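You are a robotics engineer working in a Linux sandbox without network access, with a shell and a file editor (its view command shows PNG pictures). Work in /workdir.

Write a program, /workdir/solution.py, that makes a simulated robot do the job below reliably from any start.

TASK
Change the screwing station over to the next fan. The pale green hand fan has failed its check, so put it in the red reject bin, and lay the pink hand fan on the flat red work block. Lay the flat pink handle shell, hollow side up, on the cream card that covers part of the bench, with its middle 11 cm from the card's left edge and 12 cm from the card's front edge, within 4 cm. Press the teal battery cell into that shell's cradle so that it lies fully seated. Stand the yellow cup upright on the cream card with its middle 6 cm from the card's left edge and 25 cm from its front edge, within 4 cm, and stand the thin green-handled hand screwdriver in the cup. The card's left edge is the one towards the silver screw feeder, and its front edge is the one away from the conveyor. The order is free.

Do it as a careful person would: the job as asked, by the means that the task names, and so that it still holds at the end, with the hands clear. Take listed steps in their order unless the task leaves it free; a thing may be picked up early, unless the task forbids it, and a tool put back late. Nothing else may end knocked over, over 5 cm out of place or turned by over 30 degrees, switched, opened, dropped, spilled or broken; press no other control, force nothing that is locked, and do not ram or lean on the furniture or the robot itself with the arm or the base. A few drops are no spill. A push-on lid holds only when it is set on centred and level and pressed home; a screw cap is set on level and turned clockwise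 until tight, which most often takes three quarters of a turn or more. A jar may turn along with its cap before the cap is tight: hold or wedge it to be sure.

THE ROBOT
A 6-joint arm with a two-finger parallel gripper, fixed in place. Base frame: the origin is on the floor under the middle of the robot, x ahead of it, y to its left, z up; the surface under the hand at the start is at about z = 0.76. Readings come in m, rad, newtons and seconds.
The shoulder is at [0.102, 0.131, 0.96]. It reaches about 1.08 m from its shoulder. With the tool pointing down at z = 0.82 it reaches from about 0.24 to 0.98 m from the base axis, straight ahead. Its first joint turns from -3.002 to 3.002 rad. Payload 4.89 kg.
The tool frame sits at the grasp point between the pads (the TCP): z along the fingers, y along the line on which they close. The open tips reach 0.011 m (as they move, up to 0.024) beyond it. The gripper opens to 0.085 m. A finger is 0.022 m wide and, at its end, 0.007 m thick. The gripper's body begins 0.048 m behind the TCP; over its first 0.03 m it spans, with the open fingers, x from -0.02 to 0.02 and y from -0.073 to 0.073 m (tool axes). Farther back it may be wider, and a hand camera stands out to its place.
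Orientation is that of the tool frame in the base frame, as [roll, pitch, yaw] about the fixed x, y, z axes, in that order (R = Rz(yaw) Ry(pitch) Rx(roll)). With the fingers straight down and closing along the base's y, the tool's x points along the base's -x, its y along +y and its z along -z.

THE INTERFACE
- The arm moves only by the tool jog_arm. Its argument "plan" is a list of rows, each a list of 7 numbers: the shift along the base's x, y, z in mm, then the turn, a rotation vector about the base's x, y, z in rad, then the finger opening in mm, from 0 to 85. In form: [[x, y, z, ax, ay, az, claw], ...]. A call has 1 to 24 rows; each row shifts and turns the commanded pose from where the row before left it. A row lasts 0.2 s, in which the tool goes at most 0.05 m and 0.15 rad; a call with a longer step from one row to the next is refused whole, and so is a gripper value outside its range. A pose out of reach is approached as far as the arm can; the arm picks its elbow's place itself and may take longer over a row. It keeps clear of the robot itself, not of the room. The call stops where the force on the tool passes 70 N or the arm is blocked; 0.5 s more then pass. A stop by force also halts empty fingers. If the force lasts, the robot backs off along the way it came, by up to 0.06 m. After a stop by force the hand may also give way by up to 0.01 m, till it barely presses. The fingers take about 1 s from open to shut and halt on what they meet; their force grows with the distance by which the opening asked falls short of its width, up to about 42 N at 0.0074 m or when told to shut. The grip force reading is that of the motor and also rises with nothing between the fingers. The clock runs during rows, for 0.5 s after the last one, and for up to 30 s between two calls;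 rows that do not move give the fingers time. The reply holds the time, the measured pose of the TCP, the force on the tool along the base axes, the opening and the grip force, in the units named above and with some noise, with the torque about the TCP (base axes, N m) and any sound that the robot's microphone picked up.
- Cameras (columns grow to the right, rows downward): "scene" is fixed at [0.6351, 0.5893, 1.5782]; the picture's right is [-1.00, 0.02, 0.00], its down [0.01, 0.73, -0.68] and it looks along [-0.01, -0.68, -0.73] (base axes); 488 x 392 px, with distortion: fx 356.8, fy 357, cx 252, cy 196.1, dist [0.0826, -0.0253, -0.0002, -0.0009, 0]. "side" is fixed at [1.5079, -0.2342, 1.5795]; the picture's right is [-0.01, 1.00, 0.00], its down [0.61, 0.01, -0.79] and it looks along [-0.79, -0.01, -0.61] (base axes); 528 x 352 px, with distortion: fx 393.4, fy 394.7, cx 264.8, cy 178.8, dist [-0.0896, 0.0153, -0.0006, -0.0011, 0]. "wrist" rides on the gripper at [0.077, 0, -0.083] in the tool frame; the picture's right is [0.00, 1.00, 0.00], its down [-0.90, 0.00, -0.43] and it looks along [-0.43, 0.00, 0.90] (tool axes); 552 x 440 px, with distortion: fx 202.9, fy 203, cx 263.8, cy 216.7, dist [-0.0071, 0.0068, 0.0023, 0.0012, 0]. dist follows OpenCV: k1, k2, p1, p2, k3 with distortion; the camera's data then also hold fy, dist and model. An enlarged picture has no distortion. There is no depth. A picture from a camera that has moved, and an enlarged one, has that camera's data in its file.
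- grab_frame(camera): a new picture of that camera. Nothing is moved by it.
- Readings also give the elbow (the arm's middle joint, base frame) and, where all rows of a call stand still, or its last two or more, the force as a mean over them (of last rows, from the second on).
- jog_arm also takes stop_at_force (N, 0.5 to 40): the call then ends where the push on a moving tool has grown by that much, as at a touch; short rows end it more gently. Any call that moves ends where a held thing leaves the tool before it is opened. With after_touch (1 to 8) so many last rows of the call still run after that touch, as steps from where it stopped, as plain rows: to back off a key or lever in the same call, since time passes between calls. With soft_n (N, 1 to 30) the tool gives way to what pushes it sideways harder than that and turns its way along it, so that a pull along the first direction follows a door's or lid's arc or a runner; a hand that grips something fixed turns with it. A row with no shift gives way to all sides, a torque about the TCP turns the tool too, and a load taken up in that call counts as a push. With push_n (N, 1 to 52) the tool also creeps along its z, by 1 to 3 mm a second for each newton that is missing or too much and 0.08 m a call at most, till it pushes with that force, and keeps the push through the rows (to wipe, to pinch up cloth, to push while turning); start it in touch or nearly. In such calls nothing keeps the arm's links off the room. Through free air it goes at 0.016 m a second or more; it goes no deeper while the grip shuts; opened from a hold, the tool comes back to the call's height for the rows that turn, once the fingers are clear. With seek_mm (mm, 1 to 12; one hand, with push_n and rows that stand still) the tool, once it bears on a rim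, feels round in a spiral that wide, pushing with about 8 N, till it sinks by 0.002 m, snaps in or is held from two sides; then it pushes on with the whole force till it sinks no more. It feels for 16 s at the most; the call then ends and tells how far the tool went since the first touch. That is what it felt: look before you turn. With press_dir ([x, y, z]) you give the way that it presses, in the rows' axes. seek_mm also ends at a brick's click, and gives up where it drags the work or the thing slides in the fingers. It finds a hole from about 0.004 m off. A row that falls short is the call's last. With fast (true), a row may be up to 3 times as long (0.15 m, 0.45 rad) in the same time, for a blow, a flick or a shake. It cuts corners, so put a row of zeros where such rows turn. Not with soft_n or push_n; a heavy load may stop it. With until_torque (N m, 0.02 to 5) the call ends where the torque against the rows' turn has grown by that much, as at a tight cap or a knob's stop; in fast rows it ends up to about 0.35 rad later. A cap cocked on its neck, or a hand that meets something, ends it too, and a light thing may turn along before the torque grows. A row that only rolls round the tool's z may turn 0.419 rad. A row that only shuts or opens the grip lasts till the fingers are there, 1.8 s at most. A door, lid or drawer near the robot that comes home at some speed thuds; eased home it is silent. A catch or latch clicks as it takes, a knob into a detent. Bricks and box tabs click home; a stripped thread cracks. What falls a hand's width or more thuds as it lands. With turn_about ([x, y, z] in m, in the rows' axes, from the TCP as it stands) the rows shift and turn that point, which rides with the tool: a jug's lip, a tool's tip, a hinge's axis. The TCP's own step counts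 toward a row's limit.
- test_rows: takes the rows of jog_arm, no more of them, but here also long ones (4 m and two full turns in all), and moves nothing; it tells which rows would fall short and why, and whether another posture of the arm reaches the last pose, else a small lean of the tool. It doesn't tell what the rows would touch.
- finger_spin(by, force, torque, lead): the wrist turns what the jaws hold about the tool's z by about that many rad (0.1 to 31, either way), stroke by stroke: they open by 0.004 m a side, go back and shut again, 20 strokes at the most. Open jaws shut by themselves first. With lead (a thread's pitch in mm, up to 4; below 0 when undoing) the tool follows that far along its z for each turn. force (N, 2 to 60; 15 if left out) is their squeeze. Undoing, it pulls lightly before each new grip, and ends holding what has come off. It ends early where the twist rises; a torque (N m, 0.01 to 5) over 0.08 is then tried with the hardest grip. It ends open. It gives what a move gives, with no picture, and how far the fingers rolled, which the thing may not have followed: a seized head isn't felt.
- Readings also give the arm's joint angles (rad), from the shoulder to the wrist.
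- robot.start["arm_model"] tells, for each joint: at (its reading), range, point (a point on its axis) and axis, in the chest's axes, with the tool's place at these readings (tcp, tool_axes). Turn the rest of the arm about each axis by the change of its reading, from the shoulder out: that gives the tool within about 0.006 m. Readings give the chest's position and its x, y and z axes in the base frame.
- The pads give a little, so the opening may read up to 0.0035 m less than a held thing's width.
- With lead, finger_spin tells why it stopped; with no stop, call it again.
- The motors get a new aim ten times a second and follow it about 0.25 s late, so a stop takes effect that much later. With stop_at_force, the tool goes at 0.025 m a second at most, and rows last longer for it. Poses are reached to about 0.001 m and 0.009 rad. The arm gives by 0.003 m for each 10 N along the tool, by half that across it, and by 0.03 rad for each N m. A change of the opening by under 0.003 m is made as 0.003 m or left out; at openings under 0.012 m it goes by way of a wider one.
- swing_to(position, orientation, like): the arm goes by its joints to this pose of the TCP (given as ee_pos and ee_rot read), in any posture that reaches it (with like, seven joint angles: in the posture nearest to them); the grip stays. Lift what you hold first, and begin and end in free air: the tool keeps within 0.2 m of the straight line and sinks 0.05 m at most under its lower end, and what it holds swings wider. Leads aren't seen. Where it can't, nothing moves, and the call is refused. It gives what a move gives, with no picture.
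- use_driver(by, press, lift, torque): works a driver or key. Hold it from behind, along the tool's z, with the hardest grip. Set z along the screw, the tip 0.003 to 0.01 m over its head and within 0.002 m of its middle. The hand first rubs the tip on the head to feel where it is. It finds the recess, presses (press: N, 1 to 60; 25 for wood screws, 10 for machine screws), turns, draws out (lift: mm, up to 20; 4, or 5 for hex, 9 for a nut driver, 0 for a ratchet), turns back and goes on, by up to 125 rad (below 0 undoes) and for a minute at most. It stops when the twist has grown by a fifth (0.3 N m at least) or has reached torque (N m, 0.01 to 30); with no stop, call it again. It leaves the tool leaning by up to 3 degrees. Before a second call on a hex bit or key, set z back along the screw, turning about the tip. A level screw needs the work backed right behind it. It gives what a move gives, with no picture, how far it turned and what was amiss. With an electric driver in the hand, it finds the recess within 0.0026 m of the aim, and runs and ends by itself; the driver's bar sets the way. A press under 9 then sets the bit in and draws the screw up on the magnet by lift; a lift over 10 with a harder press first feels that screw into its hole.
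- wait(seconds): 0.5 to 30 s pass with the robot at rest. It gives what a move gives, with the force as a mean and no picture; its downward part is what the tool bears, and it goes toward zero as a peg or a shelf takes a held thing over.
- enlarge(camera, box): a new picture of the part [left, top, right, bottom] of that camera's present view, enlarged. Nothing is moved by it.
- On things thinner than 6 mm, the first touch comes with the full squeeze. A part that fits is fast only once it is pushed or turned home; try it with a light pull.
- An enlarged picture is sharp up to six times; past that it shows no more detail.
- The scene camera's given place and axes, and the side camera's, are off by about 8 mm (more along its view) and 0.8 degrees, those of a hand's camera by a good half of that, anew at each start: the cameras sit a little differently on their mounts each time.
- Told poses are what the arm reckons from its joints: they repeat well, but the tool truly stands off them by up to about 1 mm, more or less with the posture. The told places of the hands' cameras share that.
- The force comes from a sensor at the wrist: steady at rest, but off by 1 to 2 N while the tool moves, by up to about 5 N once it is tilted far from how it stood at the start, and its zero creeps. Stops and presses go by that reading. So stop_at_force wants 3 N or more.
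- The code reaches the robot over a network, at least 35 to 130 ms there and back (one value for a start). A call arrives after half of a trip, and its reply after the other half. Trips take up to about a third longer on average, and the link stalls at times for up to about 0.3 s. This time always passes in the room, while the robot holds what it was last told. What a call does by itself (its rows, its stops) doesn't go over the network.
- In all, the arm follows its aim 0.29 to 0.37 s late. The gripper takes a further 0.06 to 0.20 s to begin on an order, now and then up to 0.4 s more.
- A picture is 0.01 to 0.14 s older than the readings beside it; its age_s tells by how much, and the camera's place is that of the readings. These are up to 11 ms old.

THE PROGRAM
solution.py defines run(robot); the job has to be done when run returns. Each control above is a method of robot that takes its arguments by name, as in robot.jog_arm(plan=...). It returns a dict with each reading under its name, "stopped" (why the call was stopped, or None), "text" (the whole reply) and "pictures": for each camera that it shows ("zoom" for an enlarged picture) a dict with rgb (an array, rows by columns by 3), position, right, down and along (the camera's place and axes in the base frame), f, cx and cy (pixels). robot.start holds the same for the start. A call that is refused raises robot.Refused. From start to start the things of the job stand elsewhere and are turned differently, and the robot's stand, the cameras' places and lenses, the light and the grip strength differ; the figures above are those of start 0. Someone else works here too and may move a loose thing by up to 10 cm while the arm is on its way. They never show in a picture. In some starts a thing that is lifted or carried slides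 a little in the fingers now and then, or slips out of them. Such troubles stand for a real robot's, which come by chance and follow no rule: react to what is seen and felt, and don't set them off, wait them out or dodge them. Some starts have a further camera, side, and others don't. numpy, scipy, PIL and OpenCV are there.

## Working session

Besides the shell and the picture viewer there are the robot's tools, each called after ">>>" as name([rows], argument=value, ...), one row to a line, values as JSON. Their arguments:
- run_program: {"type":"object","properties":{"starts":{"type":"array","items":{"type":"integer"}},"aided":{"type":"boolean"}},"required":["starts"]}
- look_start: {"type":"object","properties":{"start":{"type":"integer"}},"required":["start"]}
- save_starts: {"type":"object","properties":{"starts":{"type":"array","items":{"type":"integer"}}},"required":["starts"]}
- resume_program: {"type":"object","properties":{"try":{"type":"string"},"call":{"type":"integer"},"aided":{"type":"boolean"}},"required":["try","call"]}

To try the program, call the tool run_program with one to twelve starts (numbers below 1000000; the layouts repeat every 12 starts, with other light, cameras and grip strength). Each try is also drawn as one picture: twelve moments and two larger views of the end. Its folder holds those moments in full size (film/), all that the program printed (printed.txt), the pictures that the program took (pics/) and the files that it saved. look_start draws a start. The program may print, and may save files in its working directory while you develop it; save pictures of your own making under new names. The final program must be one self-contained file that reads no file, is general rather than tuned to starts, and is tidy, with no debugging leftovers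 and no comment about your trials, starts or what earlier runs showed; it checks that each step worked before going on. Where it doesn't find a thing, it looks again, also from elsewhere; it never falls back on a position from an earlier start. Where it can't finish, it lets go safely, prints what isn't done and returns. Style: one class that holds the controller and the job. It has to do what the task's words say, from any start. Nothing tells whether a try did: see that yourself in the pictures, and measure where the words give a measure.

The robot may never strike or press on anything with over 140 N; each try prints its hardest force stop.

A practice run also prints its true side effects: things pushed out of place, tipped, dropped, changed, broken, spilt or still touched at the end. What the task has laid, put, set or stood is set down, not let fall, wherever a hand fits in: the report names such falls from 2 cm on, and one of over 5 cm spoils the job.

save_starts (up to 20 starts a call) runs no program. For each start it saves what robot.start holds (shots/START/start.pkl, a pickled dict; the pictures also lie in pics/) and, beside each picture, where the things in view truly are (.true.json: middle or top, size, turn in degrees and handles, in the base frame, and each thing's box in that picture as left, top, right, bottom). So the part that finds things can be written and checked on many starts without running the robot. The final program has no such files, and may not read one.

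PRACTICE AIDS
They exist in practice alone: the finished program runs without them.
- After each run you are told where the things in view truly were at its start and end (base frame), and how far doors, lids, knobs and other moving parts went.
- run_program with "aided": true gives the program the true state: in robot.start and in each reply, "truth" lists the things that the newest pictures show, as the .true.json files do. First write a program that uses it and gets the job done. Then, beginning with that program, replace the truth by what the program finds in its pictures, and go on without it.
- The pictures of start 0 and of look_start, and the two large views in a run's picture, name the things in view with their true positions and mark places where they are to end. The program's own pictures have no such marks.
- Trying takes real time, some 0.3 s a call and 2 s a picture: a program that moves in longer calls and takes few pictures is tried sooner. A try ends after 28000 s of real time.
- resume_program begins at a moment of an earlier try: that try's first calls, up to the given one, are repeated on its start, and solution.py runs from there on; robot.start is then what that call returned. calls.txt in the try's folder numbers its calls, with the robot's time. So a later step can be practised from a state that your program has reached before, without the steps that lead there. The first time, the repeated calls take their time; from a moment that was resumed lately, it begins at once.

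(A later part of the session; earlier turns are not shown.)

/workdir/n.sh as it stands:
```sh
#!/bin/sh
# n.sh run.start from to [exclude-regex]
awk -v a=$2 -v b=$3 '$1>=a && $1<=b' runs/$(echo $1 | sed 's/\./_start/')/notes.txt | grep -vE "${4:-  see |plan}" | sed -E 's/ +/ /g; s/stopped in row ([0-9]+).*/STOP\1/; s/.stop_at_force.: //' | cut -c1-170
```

>>> run_program(starts=[60,61,62,63,64,65,66,67,68,69,70,71], aided=true)

```text
start 60: the program ran to its end; ended at 406 s after 201 calls; force stops 0; side effects: none; picture: runs/010_start60/film.png
truly, at the start (base frame, m): finished hand fan middle [0.847, -0.214, 0.81], turned -135.0 degrees; reject bin top [0.786, 0.142, 0.764], turned 58.0 degrees; screwless hand fan middle [0.685, -0.485, 0.784], turned -57.0 degrees; red work block top [0.848, -0.212, 0.79], turned -135.0 degrees; handle shell middle [0.528, -0.206, 0.766], turned -42.0 degrees; cream card cover top [0.615, -0.587, 0.76], turned -135.0 degrees; battery cell middle [0.601, -0.194, 0.769], turned 43.0 degrees; handle shell top [0.517, -0.196, 0.762], turned -42.0 degrees; screw cup middle [0.678, -0.032, 0.81], turned 28.0 degrees; small screwdriver middle [0.68, -0.242, 0.764], turned -136.0 degrees; screw cup top [0.678, -0.032, 0.764], turned 28.0 degrees
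truly, at the end (base frame, m): finished hand fan middle [0.818, 0.121, 0.787], turned 148.0 degrees; reject bin top [0.786, 0.142, 0.764], turned 58.0 degrees; screwless hand fan middle [0.841, -0.192, 0.813], turned -42.0 degrees; red work block top [0.849, -0.212, 0.79], turned -135.0 degrees; handle shell middle [0.638, -0.459, 0.766], turned -45.0 degrees; cream card cover top [0.615, -0.587, 0.76], turned -135.0 degrees; battery cell middle [0.63, -0.45, 0.771], turned 45.0 degrees; handle shell top [0.628, -0.448, 0.762], turned -45.0 degrees; screw cup middle [0.768, -0.516, 0.81], turned -12.0 degrees; small screwdriver middle [0.787, -0.517, 0.835], turned 91.0 degrees; screw cup top [0.768, -0.516, 0.764], turned -12.0 degrees; feeder switch middle [0.987, -0.467, 0.915], turned to 12.0 degrees (shut -12.0, open 12.0); start lever middle [0.563, -0.417, 0.779], turned to -0.0 degrees (shut 0.0, open 6.0); rail brush middle [0.98, -0.4, 0.884], turned to -0.0 degrees (shut -30.0, open 30.0); electric screwdriver middle [0.542, -0.397, 0.779], turned -130.0 degrees; screw feeder middle [0.965, -0.385, 0.836], turned -135.0 degrees
truly, parts that move: fan head turns from 0 (shut) to 80 (open) degrees: 40 at the start, 0 to 40.4 on the way, 40.4 at the end; start lever turns from 0 (shut) to 6 (open) degrees: -0 at the start, -0 to -0 on the way, -0 at the end; fan head turns from 0 (shut) to 80 (open) degrees: 40 at the start, 40 to 40 on the way, 40 at the end; fan head turns from 0 (shut) to 80 (open) degrees: 0 at the start, 0 to 0 on the way, 0 at the end; fan impeller turns from 0 (shut) to 360 (open) degrees: -0 at the start, -0.7 to 0.7 on the way, -0.7 at the end; feeder switch turns from -12 (shut) to 12 (open) degrees: 12 at the start, 12 to 12 on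 the way, 12 at the end; rail brush turns from -30 (shut) to 30 (open) degrees: -0 at the start, -0 to -0 on the way, -0 at the end; feeder drum turns from 0 (shut) to 360 (open) degrees: -0 at the start, -0 to -0 on the way, -0 at the end
 55  130.0 TROUBLE it did not come to rest where it should

start 61: the program ran to its end; ended at 356 s after 177 calls; force stops 0; side effects: none; picture: runs/010_start61/film.png
truly, at the start (base frame, m): finished hand fan middle [0.847, -0.214, 0.81], turned -135.0 degrees; reject bin top [0.947, 0.105, 0.764], turned -26.0 degrees; screwless hand fan middle [0.685, -0.485, 0.784], turned -57.0 degrees; red work block top [0.848, -0.212, 0.79], turned -135.0 degrees; handle shell middle [0.451, -0.104, 0.766], turned 44.0 degrees; cream card cover top [0.615, -0.587, 0.76], turned -135.0 degrees; battery cell middle [0.601, -0.194, 0.769], turned 43.0 degrees; handle shell top [0.44, -0.114, 0.762], turned 44.0 degrees; screw cup middle [0.699, -0.043, 0.81], turned -68.0 degrees; small screwdriver middle [0.68, -0.243, 0.764], turned -137.0 degrees; screw cup top [0.699, -0.043, 0.764], turned -68.0 degrees
truly, at the end (base frame, m): finished hand fan middle [0.955, 0.125, 0.787], turned -113.0 degrees; screwless hand fan middle [0.839, -0.194, 0.813], turned -41.0 degrees; red work block top [0.848, -0.212, 0.79], turned -135.0 degrees; handle shell middle [0.641, -0.46, 0.766], turned 15.0 degrees; cream card cover top [0.615, -0.587, 0.76], turned -135.0 degrees; battery cell middle [0.627, -0.464, 0.771], turned 105.0 degrees; handle shell top [0.626, -0.464, 0.762], turned 15.0 degrees; screw cup middle [0.769, -0.515, 0.81], turned -112.0 degrees; small screwdriver middle [0.788, -0.518,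 0.835], turned 57.0 degrees; screw cup top [0.769, -0.515, 0.764], turned -112.0 degrees; feeder switch middle [0.987, -0.467, 0.915], turned to 12.0 degrees (shut -12.0, open 12.0); start lever middle [0.563, -0.417, 0.779], turned to -0.0 degrees (shut 0.0, open 6.0); rail brush middle [0.98, -0.401, 0.884], turned to -0.0 degrees (shut -30.0, open 30.0); electric screwdriver middle [0.542, -0.398, 0.779], turned -130.0 degrees; screw feeder middle [0.965, -0.386, 0.836], turned -135.0 degrees; driver bit middle [0.631, -0.293, 0.777], turned to -0.0 degrees (shut 0.0, open 360.0)
truly, parts that move: start lever turns from 0 (shut) to 6 (open) degrees: -0 at the start, -0 to -0 on the way, -0 at the end; fan head turns from 0 (shut) to 80 (open) degrees: 40 at the start, 0 to 40.1 on the way, 40.1 at the end; driver bit turns from 0 (shut) to 360 (open) degrees: -0 at the start, -0 to -0 on the way, -0 at the end; fan impeller turns from 0 (shut) to 360 (open) degrees: -0 at the start, -2.1 to -0 on the way, -2.1 at the end; rail brush turns from -30 (shut) to 30 (open) degrees: -0 at the start, -0 to -0 on the way, -0 at the end; feeder switch turns from -12 (shut) to 12 (open) degrees: 12 at the start, 12 to 12 on the way, 12 at the end; feeder drum turns from 0 (shut) to 360 (open) degrees: -0 at the start, -0 to -0 on the way, -0 at the end; fan button slides from 0 (shut) to 1 (open) mm: -0 at the start, -0 to -0 on the way, -0 at the end

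start 62: the program ran to its end; ended at 340 s after 169 calls; force stops 0; side effects: none; picture: runs/010_start62/film.png
truly, at the start (base frame, m): finished hand fan middle [0.882, -0.249, 0.81], turned -135.0 degrees; reject bin top [1.008, 0.243, 0.764], turned -127.0 degrees; screwless hand fan middle [0.721, -0.52, 0.784], turned -57.0 degrees; red work block top [0.884, -0.247, 0.79], turned -135.0 degrees; handle shell middle [0.452, -0.406, 0.766], turned 172.0 degrees; cream card cover top [0.651, -0.622, 0.76], turned -135.0 degrees; battery cell middle [0.636, -0.23, 0.769], turned 43.0 degrees; handle shell top [0.467, -0.409, 0.762], turned 172.0 degrees; screw cup middle [0.733, -0.12, 0.81], turned 70.0 degrees; small screwdriver middle [0.716, -0.278, 0.764], turned -136.0 degrees; screw cup top [0.733, -0.12, 0.764], turned 70.0 degrees; electric screwdriver middle [0.577, -0.433, 0.779], turned -130.0 degrees
truly, at the end (base frame, m): finished hand fan middle [0.981, 0.284, 0.787], turned -34.0 degrees; reject bin top [1.008, 0.243, 0.764], turned -127.0 degrees; screwless hand fan middle [0.875, -0.229, 0.813], turned -42.0 degrees; red work block top [0.884, -0.247, 0.79], turned -135.0 degrees; handle shell middle [0.675, -0.496, 0.766], turned -165.0 degrees; cream card cover top [0.651, -0.622, 0.76], turned -135.0 degrees; battery cell middle [0.69, -0.493, 0.771], turned 106.0 degrees; handle shell top [0.69, -0.492, 0.762], turned -165.0 degrees; screw cup middle [0.803, -0.552, 0.81], turned 50.0 degrees; small screwdriver middle [0.82, -0.559, 0.834], turned 76.0 degrees; screw cup top [0.803, -0.552, 0.764], turned 50.0 degrees; start lever middle [0.599, -0.452, 0.779], turned to -0.0 degrees (shut 0.0, open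 6.0); feeder switch middle [1.023, -0.502, 0.915], turned to 12.0 degrees (shut -12.0, open 12.0); electric screwdriver middle [0.577, -0.433, 0.779], turned -130.0 degrees; rail brush middle [1.015, -0.436, 0.884], turned to -0.0 degrees (shut -30.0, open 30.0); driver bit middle [0.666, -0.328, 0.777], turned to -0.0 degrees (shut 0.0, open 360.0)
truly, parts that move: fan impeller turns from 0 (shut) to 360 (open) degrees: -0 at the start, -1.4 to -0 on the way, -1.4 at the end; fan head turns from 0 (shut) to 80 (open) degrees: 40 at the start, 0 to 40.1 on the way, 40.1 at the end; start lever turns from 0 (shut) to 6 (open) degrees: -0 at the start, -0 to -0 on the way, -0 at the end; driver bit turns from 0 (shut) to 360 (open) degrees: -0 at the start, -0 to -0 on the way, -0 at the end; rail brush turns from -30 (shut) to 30 (open) degrees: -0 at the start, -0 to -0 on the way, -0 at the end; feeder drum turns from 0 (shut) to 360 (open) degrees: -0 at the start, -0 to -0 on the way, -0 at the end; feeder switch turns from -12 (shut) to 12 (open) degrees: 12 at the start, 12 to 12 on the way, 12 at the end; fan button slides from 0 (shut) to 1 (open) mm: -0 at the start, -0 to -0 on the way, -0 at the end

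start 63: the program ran to its end; ended at 737 s after 330 calls; force stops 0; side effects: fan is still touched; cell was not pressed home; picture: runs/010_start63/film.png
truly, at the start (base frame, m): finished hand fan middle [0.812, -0.178, 0.81], turned -135.0 degrees; reject bin top [0.877, 0.218, 0.764], turned -164.0 degrees; screwless hand fan middle [0.65, -0.449, 0.784], turned -57.0 degrees; red work block top [0.813, -0.177, 0.79], turned -135.0 degrees; handle shell middle [0.473, -0.234, 0.766], turned -87.0 degrees; cream card cover top [0.58, -0.551, 0.76], turned -135.0 degrees; battery cell middle [0.565, -0.159, 0.769], turned 43.0 degrees; handle shell top [0.472, -0.219, 0.762], turned -87.0 degrees; screw cup middle [0.678, -0.06, 0.81], turned 114.0 degrees; small screwdriver middle [0.645, -0.207, 0.764], turned -136.0 degrees; screw cup top [0.678, -0.06, 0.764], turned 114.0 degrees; electric screwdriver middle [0.506, -0.362, 0.779], turned -130.0 degrees; start lever middle [0.528, -0.382, 0.779], turned to -0.0 degrees (shut 0.0, open 6.0)
truly, at the end (base frame, m): finished hand fan middle [0.868, 0.251, 0.976], turned -74.0 degrees; reject bin top [0.877, 0.218, 0.764], turned -164.0 degrees; screwless hand fan middle [0.65, -0.449, 0.784], turned -57.0 degrees; red work block top [0.813, -0.177, 0.79], turned -135.0 degrees; handle shell middle [0.473, -0.234, 0.766], turned -87.0 degrees; cream card cover top [0.58, -0.551, 0.76], turned -135.0 degrees; battery cell middle [0.508, -0.251, 0.769], turned 14.0 degrees; handle shell top [0.472, -0.219, 0.762], turned -87.0 degrees; screw cup middle [0.731, -0.482, 0.81], turned 78.0 degrees; small screwdriver middle [0.75, -0.483, 0.834], turned 90.0 degrees; screw cup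 top [0.731, -0.482, 0.764], turned 78.0 degrees; trim strip middle [0.866, 0.26, 0.995], turned -74.0 degrees; fan head middle [0.892, 0.166, 0.972], turned to -0.0 degrees (shut 0.0, open 80.0); reject bin middle [0.877, 0.218, 0.822], turned -164.0 degrees; broken strip middle [0.864, 0.226, 0.765], turned -34.0 degrees; broken strip middle [0.891, 0.196, 0.765], turned -139.0 degrees
truly, parts that move: start lever turns from 0 (shut) to 6 (open) degrees: -0 at the start, -0 to -0 on the way, -0 at the end; fan impeller turns from 0 (shut) to 360 (open) degrees: -0 at the start, -0 to 2 on the way, 1.9 at the end; fan head turns from 0 (shut) to 80 (open) degrees: 40 at the start, 0 to 40 on the way, -0 at the end; driver bit turns from 0 (shut) to 360 (open) degrees: -0 at the start, -0 to -0 on the way, -0 at the end; feeder switch turns from -12 (shut) to 12 (open) degrees: 12 at the start, 12 to 12 on the way, 12 at the end; rail brush turns from -30 (shut) to 30 (open) degrees: -0 at the start, -0 to -0 on the way, -0 at the end; feeder drum turns from 0 (shut) to 360 (open) degrees: -0 at the start, -0 to -0 on the way, -0 at the end; fan button slides from 0 (shut) to 1 (open) mm: -0 at the start, -0 to -0 on the way, -0 at the end
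 57  132.7 TROUBLE it did not come to rest where it should
 94  226.2 TROUBLE it did not come to rest where it should
134  322.0 TROUBLE it did not come to rest where it should
174  418.4 TROUBLE it did not come to rest where it should
CAPPED

start 64: the program ran to its end; ended at 335 s after 164 calls; force stops 0; side effects: none; picture: runs/010_start64/film.png
truly, at the start (base frame, m): finished hand fan middle [0.847, -0.214, 0.81], turned -135.0 degrees; reject bin top [0.885, 0.148, 0.764], turned 76.0 degrees; screwless hand fan middle [0.685, -0.485, 0.784], turned -57.0 degrees; red work block top [0.848, -0.212, 0.79], turned -135.0 degrees; handle shell middle [0.423, -0.219, 0.766], turned -107.0 degrees; cream card cover top [0.615, -0.587, 0.76], turned -135.0 degrees; battery cell middle [0.601, -0.194, 0.769], turned 43.0 degrees; handle shell top [0.428, -0.205, 0.762], turned -107.0 degrees; screw cup middle [0.722, -0.1, 0.81], turned 40.0 degrees; small screwdriver middle [0.68, -0.242, 0.764], turned -136.0 degrees; driver bit middle [0.631, -0.292, 0.777], turned to -0.0 degrees (shut 0.0, open 360.0); electric screwdriver middle [0.542, -0.397, 0.779], turned -130.0 degrees; start lever middle [0.563, -0.417, 0.779], turned to -0.0 degrees (shut 0.0, open 6.0); fan head middle [0.784, -0.276, 0.81], turned to 0.0 degrees (shut 0.0, open 80.0); trim strip middle [0.854, -0.206, 0.829], turned -135.0 degrees
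truly, at the end (base frame, m): finished hand fan middle [0.919, 0.136, 0.787], turned 165.0 degrees; reject bin top [0.885, 0.148, 0.764], turned 76.0 degrees; screwless hand fan middle [0.841, -0.193, 0.813], turned -42.0 degrees; red work block top [0.849, -0.212, 0.79], turned -135.0 degrees; handle shell middle [0.638, -0.46, 0.766], turned -105.0 degrees; cream card cover top [0.615, -0.587, 0.76], turned -135.0 degrees; battery cell middle [0.642, -0.446, 0.771], turned -15.0 degrees; handle shell top [0.642, -0.445, 0.762], turned -105.0 degrees; screw cup middle [0.766, -0.516, 0.81], turned 0.0 degrees; small screwdriver middle [0.78, -0.528, 0.834], turned 51.0 degrees; screw cup top [0.766, -0.516, 0.764], turned 0.0 degrees; feeder switch middle [0.987, -0.467, 0.915], turned to 12.0 degrees (shut -12.0, open 12.0); start lever middle [0.563, -0.417, 0.779], turned to -0.0 degrees (shut 0.0, open 6.0); rail brush middle [0.98, -0.4, 0.884], turned to -0.0 degrees (shut -30.0, open 30.0); electric screwdriver middle [0.542, -0.397, 0.779], turned -130.0 degrees; screw feeder middle [0.965, -0.385, 0.836], turned -135.0 degrees
truly, parts that move: driver bit turns from 0 (shut) to 360 (open) degrees: -0 at the start, -0 to -0 on the way, -0 at the end; start lever turns from 0 (shut) to 6 (open) degrees: -0 at the start, -0 to -0 on the way, -0 at the end; fan head turns from 0 (shut) to 80 (open) degrees: 0 at the start, 0 to 40.1 on the way, 40.1 at the end; power switch turns from -28 (shut) to 28 (open) degrees: 28 at the start, 28 to 28 on the way, 28 at the end; fan head turns from 0 (shut) to 80 (open) degrees: 40 at the start, 40 to 40 on the way, 40 at the end; fan head turns from 0 (shut) to 80 (open) degrees: 0 at the start, 0 to 0 on the way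, 0 at the end; fan impeller turns from 0 (shut) to 360 (open) degrees: -0 at the start, -1.4 to -0 on the way, -1.4 at the end; feeder switch turns from -12 (shut) to 12 (open) degrees: 12 at the start, 12 to 12 on the way, 12 at the end

start 65: the program ran to its end; ended at 333 s after 165 calls; force stops 0; side effects: none; picture: runs/010_start65/film.png
truly, at the start (base frame, m): finished hand fan middle [0.847, -0.214, 0.81], turned -135.0 degrees; screwless hand fan middle [0.685, -0.485, 0.784], turned -57.0 degrees; red work block top [0.848, -0.212, 0.79], turned -135.0 degrees; handle shell middle [0.357, -0.242, 0.766], turned 180.0 degrees; cream card cover top [0.615, -0.587, 0.76], turned -135.0 degrees; battery cell middle [0.601, -0.194, 0.769], turned 43.0 degrees; handle shell top [0.372, -0.242, 0.762], turned 180.0 degrees; screw cup middle [0.729, -0.088, 0.81], turned 82.0 degrees; small screwdriver middle [0.68, -0.242, 0.764], turned -136.0 degrees; screw cup top [0.729, -0.088, 0.764], turned 82.0 degrees; electric screwdriver middle [0.542, -0.397, 0.779], turned -130.0 degrees; start lever middle [0.563, -0.417, 0.779], turned to -0.0 degrees (shut 0.0, open 6.0); driver bit middle [0.631, -0.292, 0.777], turned to -0.0 degrees (shut 0.0, open 360.0)
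truly, at the end (base frame, m): finished hand fan middle [0.948, 0.265, 0.787], turned -31.0 degrees; screwless hand fan middle [0.842, -0.194, 0.813], turned -42.0 degrees; red work block top [0.848, -0.212, 0.79], turned -135.0 degrees; handle shell middle [0.636, -0.457, 0.766], turned -166.0 degrees; cream card cover top [0.615, -0.587, 0.76], turned -135.0 degrees; battery cell middle [0.651, -0.453, 0.771], turned 104.0 degrees; handle shell top [0.651, -0.453, 0.762], turned -166.0 degrees; screw cup middle [0.764, -0.514, 0.81], turned 62.0 degrees; small screwdriver middle [0.783, -0.514, 0.834], turned 88.0 degrees; screw cup top [0.764, -0.514, 0.764], turned 62.0 degrees; feeder switch middle [0.987, -0.467, 0.915], turned to 12.0 degrees (shut -12.0, open 12.0); start lever middle [0.563, -0.417, 0.779], turned to -0.0 degrees (shut 0.0, open 6.0); rail brush middle [0.98, -0.4, 0.884], turned to -0.0 degrees (shut -30.0, open 30.0); electric screwdriver middle [0.542, -0.397, 0.779], turned -130.0 degrees; screw feeder middle [0.965, -0.385, 0.836], turned -135.0 degrees; feeder drum middle [1.015, -0.436, 0.846], turned to -0.0 degrees (shut 0.0, open 360.0)
truly, parts that move: start lever turns from 0 (shut) to 6 (open) degrees: -0 at the start, -0 to -0 on the way, -0 at the end; driver bit turns from 0 (shut) to 360 (open) degrees: -0 at the start, -0 to -0 on the way, -0 at the end; fan head turns from 0 (shut) to 80 (open) degrees: 40 at the start, 0 to 40.2 on the way, 40.2 at the end; belt switch turns from -28 (shut) to 28 (open) degrees: -28 at the start, -28 to -28 on the way, -28 at the end; fan head turns from 0 (shut) to 80 (open) degrees: 40 at the start, 40 to 40 on the way, 40 at the end; fan head turns from 0 (shut) to 80 (open) degrees: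 0 at the start, 0 to 0 on the way, 0 at the end; fan impeller turns from 0 (shut) to 360 (open) degrees: -0 at the start, -0.9 to -0 on the way, -0.9 at the end; feeder switch turns from -12 (shut) to 12 (open) degrees: 12 at the start, 12 to 12 on the way, 12 at the end

start 66: the program ran to its end; ended at 364 s after 188 calls; force stops 0; side effects: none; picture: runs/010_start66/film.png
truly, at the start (base frame, m): finished hand fan middle [0.847, -0.214, 0.81], turned -135.0 degrees; reject bin top [1.018, 0.202, 0.764], turned 127.0 degrees; screwless hand fan middle [0.685, -0.485, 0.784], turned -57.0 degrees; red work block top [0.848, -0.212, 0.79], turned -135.0 degrees; handle shell middle [0.319, -0.327, 0.766], turned 82.0 degrees; cream card cover top [0.615, -0.587, 0.76], turned -135.0 degrees; battery cell middle [0.601, -0.194, 0.769], turned 43.0 degrees; handle shell top [0.317, -0.342, 0.762], turned 82.0 degrees; screw cup middle [0.67, -0.057, 0.81], turned -71.0 degrees; small screwdriver middle [0.68, -0.243, 0.764], turned -137.0 degrees; screw cup top [0.67, -0.057, 0.764], turned -71.0 degrees; driver bit middle [0.631, -0.293, 0.777], turned to -0.0 degrees (shut 0.0, open 360.0); electric screwdriver middle [0.542, -0.398, 0.779], turned -130.0 degrees; start lever middle [0.563, -0.417, 0.779], turned to -0.0 degrees (shut 0.0, open 6.0); fan head middle [0.784, -0.276, 0.81], turned to 0.0 degrees (shut 0.0, open 80.0)
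truly, at the end (base frame, m): finished hand fan middle [0.995, 0.184, 0.787], turned 38.0 degrees; reject bin top [1.018, 0.202, 0.764], turned 127.0 degrees; screwless hand fan middle [0.842, -0.195, 0.813], turned -42.0 degrees; red work block top [0.848, -0.212, 0.79], turned -135.0 degrees; handle shell middle [0.633, -0.46, 0.766], turned 105.0 degrees; cream card cover top [0.615, -0.587, 0.76], turned -135.0 degrees; battery cell middle [0.638, -0.478, 0.771], turned 15.0 degrees; handle shell top [0.637, -0.475, 0.762], turned 105.0 degrees; screw cup middle [0.763, -0.518, 0.81], turned -86.0 degrees; small screwdriver middle [0.781, -0.517, 0.834], turned 93.0 degrees; screw cup top [0.763, -0.518, 0.764], turned -86.0 degrees; feeder switch middle [0.987, -0.467, 0.915], turned to 12.0 degrees (shut -12.0, open 12.0); start lever middle [0.563, -0.417, 0.779], turned to -0.0 degrees (shut 0.0, open 6.0); electric screwdriver middle [0.542, -0.398, 0.779], turned -130.0 degrees; rail brush middle [0.98, -0.401, 0.884], turned to -0.0 degrees (shut -30.0, open 30.0); screw feeder middle [0.965, -0.386, 0.836], turned -135.0 degrees
truly, parts that move: driver bit turns from 0 (shut) to 360 (open) degrees: -0 at the start, -0 to -0 on the way, -0 at the end; start lever turns from 0 (shut) to 6 (open) degrees: -0 at the start, -0 to -0 on the way, -0 at the end; fan head turns from 0 (shut) to 80 (open) degrees: 0 at the start, 0 to 40.2 on the way, 40.2 at the end; fan head turns from 0 (shut) to 80 (open) degrees: 40 at the start, 40 to 40 on the way, 40 at the end; fan head turns from 0 (shut) to 80 (open) degrees: 0 at the start, 0 to 0 on the way, 0 at the end; fan impeller turns from 0 (shut) to 360 (open) degrees: -0 at the start, -1.3 to -0 on the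 way, -0.1 at the end; rail brush turns from -30 (shut) to 30 (open) degrees: -0 at the start, -0 to -0 on the way, -0 at the end; feeder switch turns from -12 (shut) to 12 (open) degrees: 12 at the start, 12 to 12 on the way, 12 at the end

start 67: the program ran to its end; ended at 347 s after 179 calls; force stops 0; side effects: none; picture: runs/010_start67/film.png
truly, at the start (base frame, m): finished hand fan middle [0.811, -0.178, 0.81], turned -135.0 degrees; reject bin top [0.922, 0.175, 0.764], turned 84.0 degrees; screwless hand fan middle [0.65, -0.449, 0.784], turned -57.0 degrees; red work block top [0.813, -0.177, 0.79], turned -135.0 degrees; handle shell middle [0.366, -0.383, 0.766], turned 36.0 degrees; cream card cover top [0.58, -0.552, 0.76], turned -135.0 degrees; battery cell middle [0.565, -0.159, 0.769], turned 43.0 degrees; handle shell top [0.354, -0.392, 0.762], turned 36.0 degrees; screw cup middle [0.636, -0.004, 0.81], turned -89.0 degrees; small screwdriver middle [0.645, -0.207, 0.764], turned -137.0 degrees; screw cup top [0.636, -0.004, 0.764], turned -89.0 degrees
truly, at the end (base frame, m): finished hand fan middle [0.946, 0.173, 0.787], turned 175.0 degrees; reject bin top [0.922, 0.175, 0.764], turned 84.0 degrees; screwless hand fan middle [0.805, -0.161, 0.813], turned -42.0 degrees; red work block top [0.813, -0.177, 0.79], turned -135.0 degrees; handle shell middle [0.605, -0.425, 0.766], turned 75.0 degrees; cream card cover top [0.58, -0.552, 0.76], turned -135.0 degrees; battery cell middle [0.601, -0.44, 0.771], turned -14.0 degrees; handle shell top [0.601, -0.44, 0.762], turned 75.0 degrees; screw cup middle [0.732, -0.482, 0.81], turned -134.0 degrees; small screwdriver middle [0.751, -0.484, 0.834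], turned 84.0 degrees; screw cup top [0.732, -0.482, 0.764], turned -134.0 degrees; rail brush middle [0.944, -0.365, 0.884], turned to -0.0 degrees (shut -30.0, open 30.0); start lever middle [0.528, -0.382, 0.779], turned to -0.0 degrees (shut 0.0, open 6.0); electric screwdriver middle [0.506, -0.362, 0.779], turned -130.0 degrees; screw feeder middle [0.93, -0.35, 0.836], turned -135.0 degrees; driver bit middle [0.596, -0.257, 0.777], turned to -0.0 degrees (shut 0.0, open 360.0)
truly, parts that move: fan head turns from 0 (shut) to 80 (open) degrees: 40 at the start, 0 to 40.1 on the way, 40.1 at the end; start lever turns from 0 (shut) to 6 (open) degrees: -0 at the start, -0 to -0 on the way, -0 at the end; fan head turns from 0 (shut) to 80 (open) degrees: 40 at the start, 40 to 40 on the way, 40 at the end; fan head turns from 0 (shut) to 80 (open) degrees: 0 at the start, 0 to 0 on the way, 0 at the end; rail brush turns from -30 (shut) to 30 (open) degrees: -0 at the start, -0 to -0 on the way, -0 at the end; feeder switch turns from -12 (shut) to 12 (open) degrees: 12 at the start, 12 to 12 on the way, 12 at the end; feeder drum turns from 0 (shut) to 360 (open) degrees: -0 at the start, -0 to -0 on the way, -0 at the end; fan button slides from 0 (shut) to 1 (open) mm: -0 at the start, -0 to -0 on the way, -0 at the end

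start 68: the program ran to its end; ended at 341 s after 168 calls; force stops 0; side effects: none; picture: runs/010_start68/film.png
truly, at the start (base frame, m): finished hand fan middle [0.812, -0.178, 0.81], turned -135.0 degrees; reject bin top [0.892, 0.271, 0.764], turned -11.0 degrees; screwless hand fan middle [0.65, -0.449, 0.784], turned -57.0 degrees; red work block top [0.813, -0.177, 0.79], turned -135.0 degrees; handle shell middle [0.474, -0.176, 0.766], turned 103.0 degrees; cream card cover top [0.58, -0.551, 0.76], turned -135.0 degrees; battery cell middle [0.565, -0.159, 0.769], turned 43.0 degrees; handle shell top [0.477, -0.191, 0.762], turned 103.0 degrees; screw cup middle [0.679, -0.03, 0.81], turned 156.0 degrees; small screwdriver middle [0.645, -0.207, 0.764], turned -136.0 degrees; driver bit middle [0.596, -0.257, 0.777], turned to -0.0 degrees (shut 0.0, open 360.0); electric screwdriver middle [0.506, -0.362, 0.779], turned -130.0 degrees; start lever middle [0.528, -0.382, 0.779], turned to -0.0 degrees (shut 0.0, open 6.0); fan head middle [0.749, -0.24, 0.81], turned to 0.0 degrees (shut 0.0, open 80.0)
truly, at the end (base frame, m): finished hand fan middle [0.898, 0.3, 0.787], turned -101.0 degrees; reject bin top [0.892, 0.271, 0.764], turned -11.0 degrees; screwless hand fan middle [0.805, -0.159, 0.813], turned -42.0 degrees; red work block top [0.813, -0.177, 0.79], turned -135.0 degrees; handle shell middle [0.602, -0.423, 0.766], turned 104.0 degrees; cream card cover top [0.58, -0.551, 0.76], turned -135.0 degrees; battery cell middle [0.606, -0.438, 0.771], turned 15.0 degrees; handle shell top [0.606, -0.438, 0.762], turned 104.0 degrees; screw cup middle [0.731, -0.479, 0.81], turned 122.0 degrees; small screwdriver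 middle [0.745, -0.491, 0.834], turned 50.0 degrees; screw cup top [0.731, -0.479, 0.764], turned 122.0 degrees; feeder switch middle [0.952, -0.432, 0.915], turned to 12.0 degrees (shut -12.0, open 12.0); start lever middle [0.528, -0.382, 0.779], turned to -0.0 degrees (shut 0.0, open 6.0); rail brush middle [0.945, -0.365, 0.884], turned to -0.0 degrees (shut -30.0, open 30.0); electric screwdriver middle [0.506, -0.362, 0.779], turned -130.0 degrees; feeder drum middle [0.98, -0.4, 0.846], turned to -0.0 degrees (shut 0.0, open 360.0)
truly, parts that move: driver bit turns from 0 (shut) to 360 (open) degrees: -0 at the start, -0 to -0 on the way, -0 at the end; start lever turns from 0 (shut) to 6 (open) degrees: -0 at the start, -0 to -0 on the way, -0 at the end; fan head turns from 0 (shut) to 80 (open) degrees: 0 at the start, 0 to 40.1 on the way, 40.1 at the end; power switch turns from -28 (shut) to 28 (open) degrees: 28 at the start, 28 to 28 on the way, 28 at the end; fan head turns from 0 (shut) to 80 (open) degrees: 40 at the start, 40 to 40 on the way, 40 at the end; fan head turns from 0 (shut) to 80 (open) degrees: 0 at the start, 0 to 0 on the way, 0 at the end; fan impeller turns from 0 (shut) to 360 (open) degrees: -0 at the start, -1.6 to 0.2 on the way, -1.6 at the end; feeder switch turns from -12 (shut) to 12 (open) degrees: 12 at the start, 12 to 12 on the way, 12 at the end

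start 69: the program ran to its end; ended at 335 s after 172 calls; force stops 0; side effects: none; picture: runs/010_start69/film.png
truly, at the start (base frame, m): finished hand fan middle [0.812, -0.178, 0.81], turned -135.0 degrees; reject bin top [0.967, 0.178, 0.764], turned 70.0 degrees; screwless hand fan middle [0.65, -0.449, 0.784], turned -57.0 degrees; red work block top [0.813, -0.177, 0.79], turned -135.0 degrees; handle shell middle [0.442, -0.095, 0.766], turned 140.0 degrees; cream card cover top [0.58, -0.551, 0.76], turned -135.0 degrees; battery cell middle [0.565, -0.159, 0.769], turned 43.0 degrees; handle shell top [0.454, -0.105, 0.762], turned 140.0 degrees; screw cup middle [0.71, -0.048, 0.81], turned -60.0 degrees; small screwdriver middle [0.645, -0.207, 0.764], turned -136.0 degrees; screw cup top [0.71, -0.048, 0.764], turned -60.0 degrees
truly, at the end (base frame, m): finished hand fan middle [0.938, 0.188, 0.787], turned -20.0 degrees; reject bin top [0.967, 0.178, 0.764], turned 70.0 degrees; screwless hand fan middle [0.806, -0.158, 0.813], turned -42.0 degrees; red work block top [0.813, -0.177, 0.79], turned -135.0 degrees; handle shell middle [0.605, -0.422, 0.766], turned 134.0 degrees; cream card cover top [0.58, -0.551, 0.76], turned -135.0 degrees; battery cell middle [0.617, -0.435, 0.771], turned 44.0 degrees; handle shell top [0.616, -0.433, 0.762], turned 134.0 degrees; screw cup middle [0.731, -0.48, 0.81], turned -78.0 degrees; small screwdriver middle [0.748, -0.486, 0.834], turned 75.0 degrees; screw cup top [0.731, -0.48, 0.764], turned -78.0 degrees; start lever middle [0.528, -0.382, 0.779], turned to -0.0 degrees (shut 0.0, open 6.0); rail brush middle [0.945, -0.365, 0.884], turned to -0.0 degrees (shut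 -30.0, open 30.0); electric screwdriver middle [0.506, -0.362, 0.779], turned -130.0 degrees; screw feeder middle [0.93, -0.35, 0.836], turned -135.0 degrees; driver bit middle [0.596, -0.257, 0.777], turned to -0.0 degrees (shut 0.0, open 360.0)
truly, parts that move: direction switch slides from 0 (shut) to 8 (open) mm: -0 at the start, -0 to -0 on the way, -0 at the end; start lever turns from 0 (shut) to 6 (open) degrees: -0 at the start, -0 to -0 on the way, -0 at the end; fan head turns from 0 (shut) to 80 (open) degrees: 40 at the start, 0 to 40.1 on the way, 40.1 at the end; driver bit turns from 0 (shut) to 360 (open) degrees: -0 at the start, -0 to -0 on the way, -0 at the end; fan impeller turns from 0 (shut) to 360 (open) degrees: -0 at the start, -1.2 to -0 on the way, -1.2 at the end; feeder switch turns from -12 (shut) to 12 (open) degrees: 12 at the start, 12 to 12 on the way, 12 at the end; rail brush turns from -30 (shut) to 30 (open) degrees: -0 at the start, -0 to -0 on the way, -0 at the end; feeder drum turns from 0 (shut) to 360 (open) degrees: -0 at the start, -0 to -0 on the way, -0 at the end

start 70: the program ran to its end; ended at 327 s after 170 calls; force stops 0; side effects: none; picture: runs/010_start70/film.png
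truly, at the start (base frame, m): finished hand fan middle [0.847, -0.284, 0.81], turned -135.0 degrees; reject bin top [1.015, 0.074, 0.764], turned -78.0 degrees; screwless hand fan middle [0.685, -0.555, 0.784], turned -57.0 degrees; red work block top [0.849, -0.283, 0.79], turned -135.0 degrees; handle shell middle [0.542, -0.318, 0.766], turned 73.0 degrees; cream card cover top [0.615, -0.657, 0.76], turned -135.0 degrees; battery cell middle [0.601, -0.265, 0.769], turned 43.0 degrees; handle shell top [0.538, -0.333, 0.762], turned 73.0 degrees; screw cup middle [0.711, -0.127, 0.81], turned 56.0 degrees; small screwdriver middle [0.68, -0.313, 0.764], turned -136.0 degrees; screw cup top [0.711, -0.127, 0.764], turned 56.0 degrees
truly, at the end (base frame, m): finished hand fan middle [0.994, 0.07, 0.787], turned 12.0 degrees; reject bin top [1.015, 0.074, 0.764], turned -78.0 degrees; screwless hand fan middle [0.841, -0.264, 0.813], turned -42.0 degrees; red work block top [0.849, -0.283, 0.79], turned -135.0 degrees; handle shell middle [0.635, -0.529, 0.766], turned 75.0 degrees; cream card cover top [0.615, -0.657, 0.76], turned -135.0 degrees; battery cell middle [0.631, -0.544, 0.771], turned -14.0 degrees; handle shell top [0.631, -0.543, 0.762], turned 75.0 degrees; screw cup middle [0.761, -0.586, 0.81], turned 14.0 degrees; small screwdriver middle [0.779, -0.592, 0.834], turned 100.0 degrees; screw cup top [0.761, -0.586, 0.764], turned 14.0 degrees; start lever middle [0.563, -0.488, 0.779], turned to -0.0 degrees (shut 0.0, open 6.0); feeder switch middle [0.988, -0.538, 0.915], turned to 12.0 degrees (shut -12.0, open 12.0); electric screwdriver middle [0.542, -0.468, 0.779], turned -130.0 degrees; rail brush middle [0.98, -0.471, 0.884],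 turned to -0.0 degrees (shut -30.0, open 30.0); driver bit middle [0.631, -0.363, 0.777], turned to -0.0 degrees (shut 0.0, open 360.0)
truly, parts that move: fan head turns from 0 (shut) to 80 (open) degrees: 40 at the start, 0 to 40.2 on the way, 40.2 at the end; start lever turns from 0 (shut) to 6 (open) degrees: -0 at the start, -0 to -0 on the way, -0 at the end; direction switch slides from 0 (shut) to 8 (open) mm: -0 at the start, -0 to -0 on the way, -0 at the end; fan impeller turns from 0 (shut) to 360 (open) degrees: -0 at the start, -1.2 to -0 on the way, -0.1 at the end; rail brush turns from -30 (shut) to 30 (open) degrees: -0 at the start, -0 to -0 on the way, -0 at the end; feeder switch turns from -12 (shut) to 12 (open) degrees: 12 at the start, 12 to 12 on the way, 12 at the end; feeder drum turns from 0 (shut) to 360 (open) degrees: -0 at the start, -0 to -0 on the way, -0 at the end; fan button slides from 0 (shut) to 1 (open) mm: -0 at the start, -0 to -0 on the way, -0 at the end
 81  162.2 TROUBLE the shell slipped out of the fingers

start 71: the program ran to its end; ended at 361 s after 175 calls; force stops 0; side effects: none; picture: runs/010_start71/film.png
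truly, at the start (base frame, m): finished hand fan middle [0.882, -0.178, 0.81], turned -135.0 degrees; reject bin top [1.001, 0.152, 0.764], turned 137.0 degrees; screwless hand fan middle [0.721, -0.449, 0.784], turned -57.0 degrees; red work block top [0.884, -0.177, 0.79], turned -135.0 degrees; handle shell middle [0.551, -0.061, 0.766], turned 94.0 degrees; cream card cover top [0.651, -0.551, 0.76], turned -135.0 degrees; battery cell middle [0.636, -0.159, 0.769], turned 43.0 degrees; handle shell top [0.552, -0.076, 0.762], turned 94.0 degrees; screw cup middle [0.745, -0.035, 0.81], turned -1.0 degrees; small screwdriver middle [0.716, -0.207, 0.764], turned -136.0 degrees; screw cup top [0.745, -0.035, 0.764], turned -1.0 degrees
truly, at the end (base frame, m): finished hand fan middle [0.983, 0.13, 0.787], turned 48.0 degrees; reject bin top [1.001, 0.152, 0.764], turned 137.0 degrees; screwless hand fan middle [0.875, -0.157, 0.813], turned -42.0 degrees; red work block top [0.884, -0.177, 0.79], turned -135.0 degrees; handle shell middle [0.669, -0.421, 0.766], turned 75.0 degrees; cream card cover top [0.651, -0.551, 0.76], turned -135.0 degrees; battery cell middle [0.665, -0.437, 0.771], turned -15.0 degrees; handle shell top [0.665, -0.436, 0.762], turned 75.0 degrees; screw cup middle [0.798, -0.476, 0.81], turned -19.0 degrees; small screwdriver middle [0.812, -0.489, 0.834], turned 41.0 degrees; screw cup top [0.798, -0.476, 0.764], turned -19.0 degrees; feeder switch middle [1.023, -0.432, 0.915], turned to 12.0 degrees (shut -12.0, open 12.0); start lever middle [0.599, -0.382, 0.779], turned to -0.0 degrees (shut 0.0, open 6.0); electric screwdriver middle [0.577, -0.362, 0.779], turned -130.0 degrees; rail brush middle [1.015, -0.365, 0.884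], turned to -0.0 degrees (shut -30.0, open 30.0); screw feeder middle [1.0, -0.35, 0.836], turned -135.0 degrees
truly, parts that move: fan head turns from 0 (shut) to 80 (open) degrees: 40 at the start, 0 to 40.1 on the way, 40.1 at the end; start lever turns from 0 (shut) to 6 (open) degrees: -0 at the start, -0 to -0 on the way, -0 at the end; power switch turns from -28 (shut) to 28 (open) degrees: 28 at the start, 28 to 28 on the way, 28 at the end; driver bit turns from 0 (shut) to 360 (open) degrees: -0 at the start, -0 to -0 on the way, -0 at the end; fan impeller turns from 0 (shut) to 360 (open) degrees: -0 at the start, -1.2 to -0 on the way, -1.2 at the end; feeder switch turns from -12 (shut) to 12 (open) degrees: 12 at the start, 12 to 12 on the way, 12 at the end; rail brush turns from -30 (shut) to 30 (open) degrees: -0 at the start, -0 to -0 on the way, -0 at the end; feeder drum turns from 0 (shut) to 360 (open) degrees: -0 at the start, -0 to -0 on the way, -0 at the end
```

```bash
cd /workdir; ./n.sh 010.63 36 46 "  see |jog [1-9] " | sed -E 's/grip \([^)]*\) //' | cut -c1-130; ./n.sh 010.60 37 45 "  see |plan|jog [1-9] " | cut -c1-130; ./n.sh 010.63 180 330 "  see |plan|jog|SEE|held|locate|load|still" | cut -d' ' -f2- | cut -c1-80 | tr '\n' '|'
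```

```text
 36 74.8 SEE bin True (0.8788 0.2186 0.7605 y105.7 p-0 t0) 0.99 kept
 36 74.8 plan green fan 1.6 put (0.8663 0.2631 0.8204 y-74.3 p4 t176) thing (0.8693 0.2523 0.7797 y-74.3 p4 t4) 0.1s
 37 77.0 held green fan [0.871, 0.249, 0.973] -75.0 8 [16.3 -0.3 21.9] 
 38 77.0 load green fan True [ 3.7 -0. 5.2] -5.9 0.79 0.91
 38 77.0 plan green fan 1.6 put (0.8653 0.2668 0.8255 y-74.3 p-2 t178) thing (0.8693 0.2523 0.7797 y-74.3 p4 t4) 0.0s
 39 79.0 held green fan [0.87, 0.251, 0.98] -74.0 3 [15.8 -0.4 21.9] 
 40 79.0 load green fan False [ 0. 0. -0.] 0.0 0.91 0.91
 41 89.9 jog 21 {4.5} [0.8657, 0.2672, 0.8136] F [-0.1, 1.3, 2.3] g 12.0 0.0239 22.1 
 41 89.9 held green fan [0.87, 0.252, 0.789] -75.0 2 [14.7 -0.1 25.3] SLID [-1.1 0.3 3.4]
 42 93.2 jog 13 [0.8653, 0.2672, 0.9981] F [0.2, 0.3, -1.8] g 12.0 0.0239 22.0 
 42 93.2 held green fan [0.87, 0.252, 0.974] -75.0 1 [15. -0.5 24.6] 
 43 93.2 load green fan False [ 0. 0. -0.] 0.0 0.90 0.91
 43 93.2 plan green fan 1.6 put (0.8653 0.2668 0.8255 y-74.3 p-2 t178) thing (0.8693 0.2523 0.7797 y-74.3 p4 t4) 0.1s
 44 95.8 held green fan [0.894, 0.165, 1.011] -75.0 1 [14.8 -0.4 25.2] 
 45 95.8 SEE bin True (0.8772 0.2193 0.7605 y105.8 p-0 t0) 0.85 d1.8
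 45 95.8 plan green fan 1.6 put (0.8635 0.2675 0.8255 y-74.2 p-2 t178) thing (0.8676 0.2530 0.7797 y-74.2 p4 t4) 0.1s
 46 98.8 held green fan [0.868, 0.252, 0.977] -74.0 1 [15.3 0.2 24.9] 
 37 76.7 held green fan [0.817, 0.124, 0.98] 148.0 1 [16.6 -0.2 21.8] 
 38 76.7 load green fan False [0. 0. 0.] 0.0 0.96 0.96
 39 87.5 jog 21 {4.5} [0.8315, 0.114, 0.8129] F [0.3, 0.8, 2.2] g 12.0 0.0241 36.1 
 39 87.5 held green fan [0.816, 0.124, 0.792] 148.0 0 [16.8 0.3 22.2] 
 40 90.8 jog 13 [0.8315, 0.1145, 0.9981] F [-0.6, 0.0, -1.8] g 12.0 0.0241 35.5 
 40 90.8 held green fan [0.816, 0.124, 0.978] 148.0 1 [16.8 0. 21.2] 
 41 90.8 load green fan False [0. 0. 0.] 0.0 0.96 0.96
 42 93.4 held green fan [0.74, 0.172, 1.011] 148.0 1 [17.3 0.2 21.6] 
 43 93.4 SEE bin True (0.7885 0.1409 0.7608 y-31.8 p-0 t0) 0.85 d0.6
 44 96.4 held green fan [0.817, 0.123, 0.979] 148.0 1 [16.5 -0. 22.3] 
 45 96.4 load green fan False [0. 0. 0.] 0.0 0.96 0.96
432.7 truth green fan [0.814, -0.178, 0.812] -147.0 8 |437.7 is_done green fan False|441.9 is_done pink fan False|441.9 pick pink fan|441.9 TROUBLE there is no clear way to bring it there|446.0 is_done pink fan False|446.0 pick pink fan|446.0 TROUBLE there is no clear way to bring it there|450.0 is_done pink fan False|450.0 pick pink fan|450.0 TROUBLE there is no clear way to bring it there|454.1 is_done pink fan False|454.1 pick pink fan|454.1 TROUBLE there is no clear way to bring it there|458.2 is_done pink fan False|461.9 is_done shell False|461.9 pick shell|461.9 TROUBLE there is no clear way to bring it there|469.9 is_done shell False|469.9 pick shell|469.9 TROUBLE there is no clear way to bring it there|477.2 is_done shell False|477.2 pick shell|477.2 TROUBLE there is no clear way to bring it there|485.0 is_done shell False|485.0 pick shell|485.0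 TROUBLE there is no clear way to bring it there|492.8 is_done shell False|495.4 is_done battery False|495.4 pick battery|507.0 put|509.7 TROUBLE the battery slipped out of the fingers|516.4 is_done battery False|516.4 pick battery|516.4 TROUBLE there is no clear way to bring it there|520.2 is_done battery False|520.2 pick battery|520.2 TROUBLE there is no clear way to bring it there|524.0 is_done battery False|524.0 pick battery|524.0 TROUBLE there is no clear way to bring it there|527.8 is_done battery False|531.2 is_done cup False|531.2 pick cup|547.5 put|558.2 let_go|563.5 is_done cup True|567.5 is_done screwdriver False|567.5 pick screwdriver|578.2 truth screwdriver [0.646, -0.206, 0.765] -135.0 90 |580.3 put|598.4 let_go|599.6 truth screwdriver [0.751, -0.483, 0.834] 88.0 26 |608.0 find_at_cup True 0.52 [0.044 0. 0.13 ]|608.0 is_done screwdriver True|616.6 is_done green fan False|616.6 pick green fan|633.5 truth green fan [0.815, -0.18, 0.812] -147.0 2 |635.6 put|693.9 TROUBLE it did not come to rest where it should|695.8 put|707.1 let_go|708.4 truth green fan [0.815, -0.18, 0.811] -147.0 7 |713.4 is_done green fan False|713.4 pick green fan|729.2 put|737.0 end cpu 84|
```

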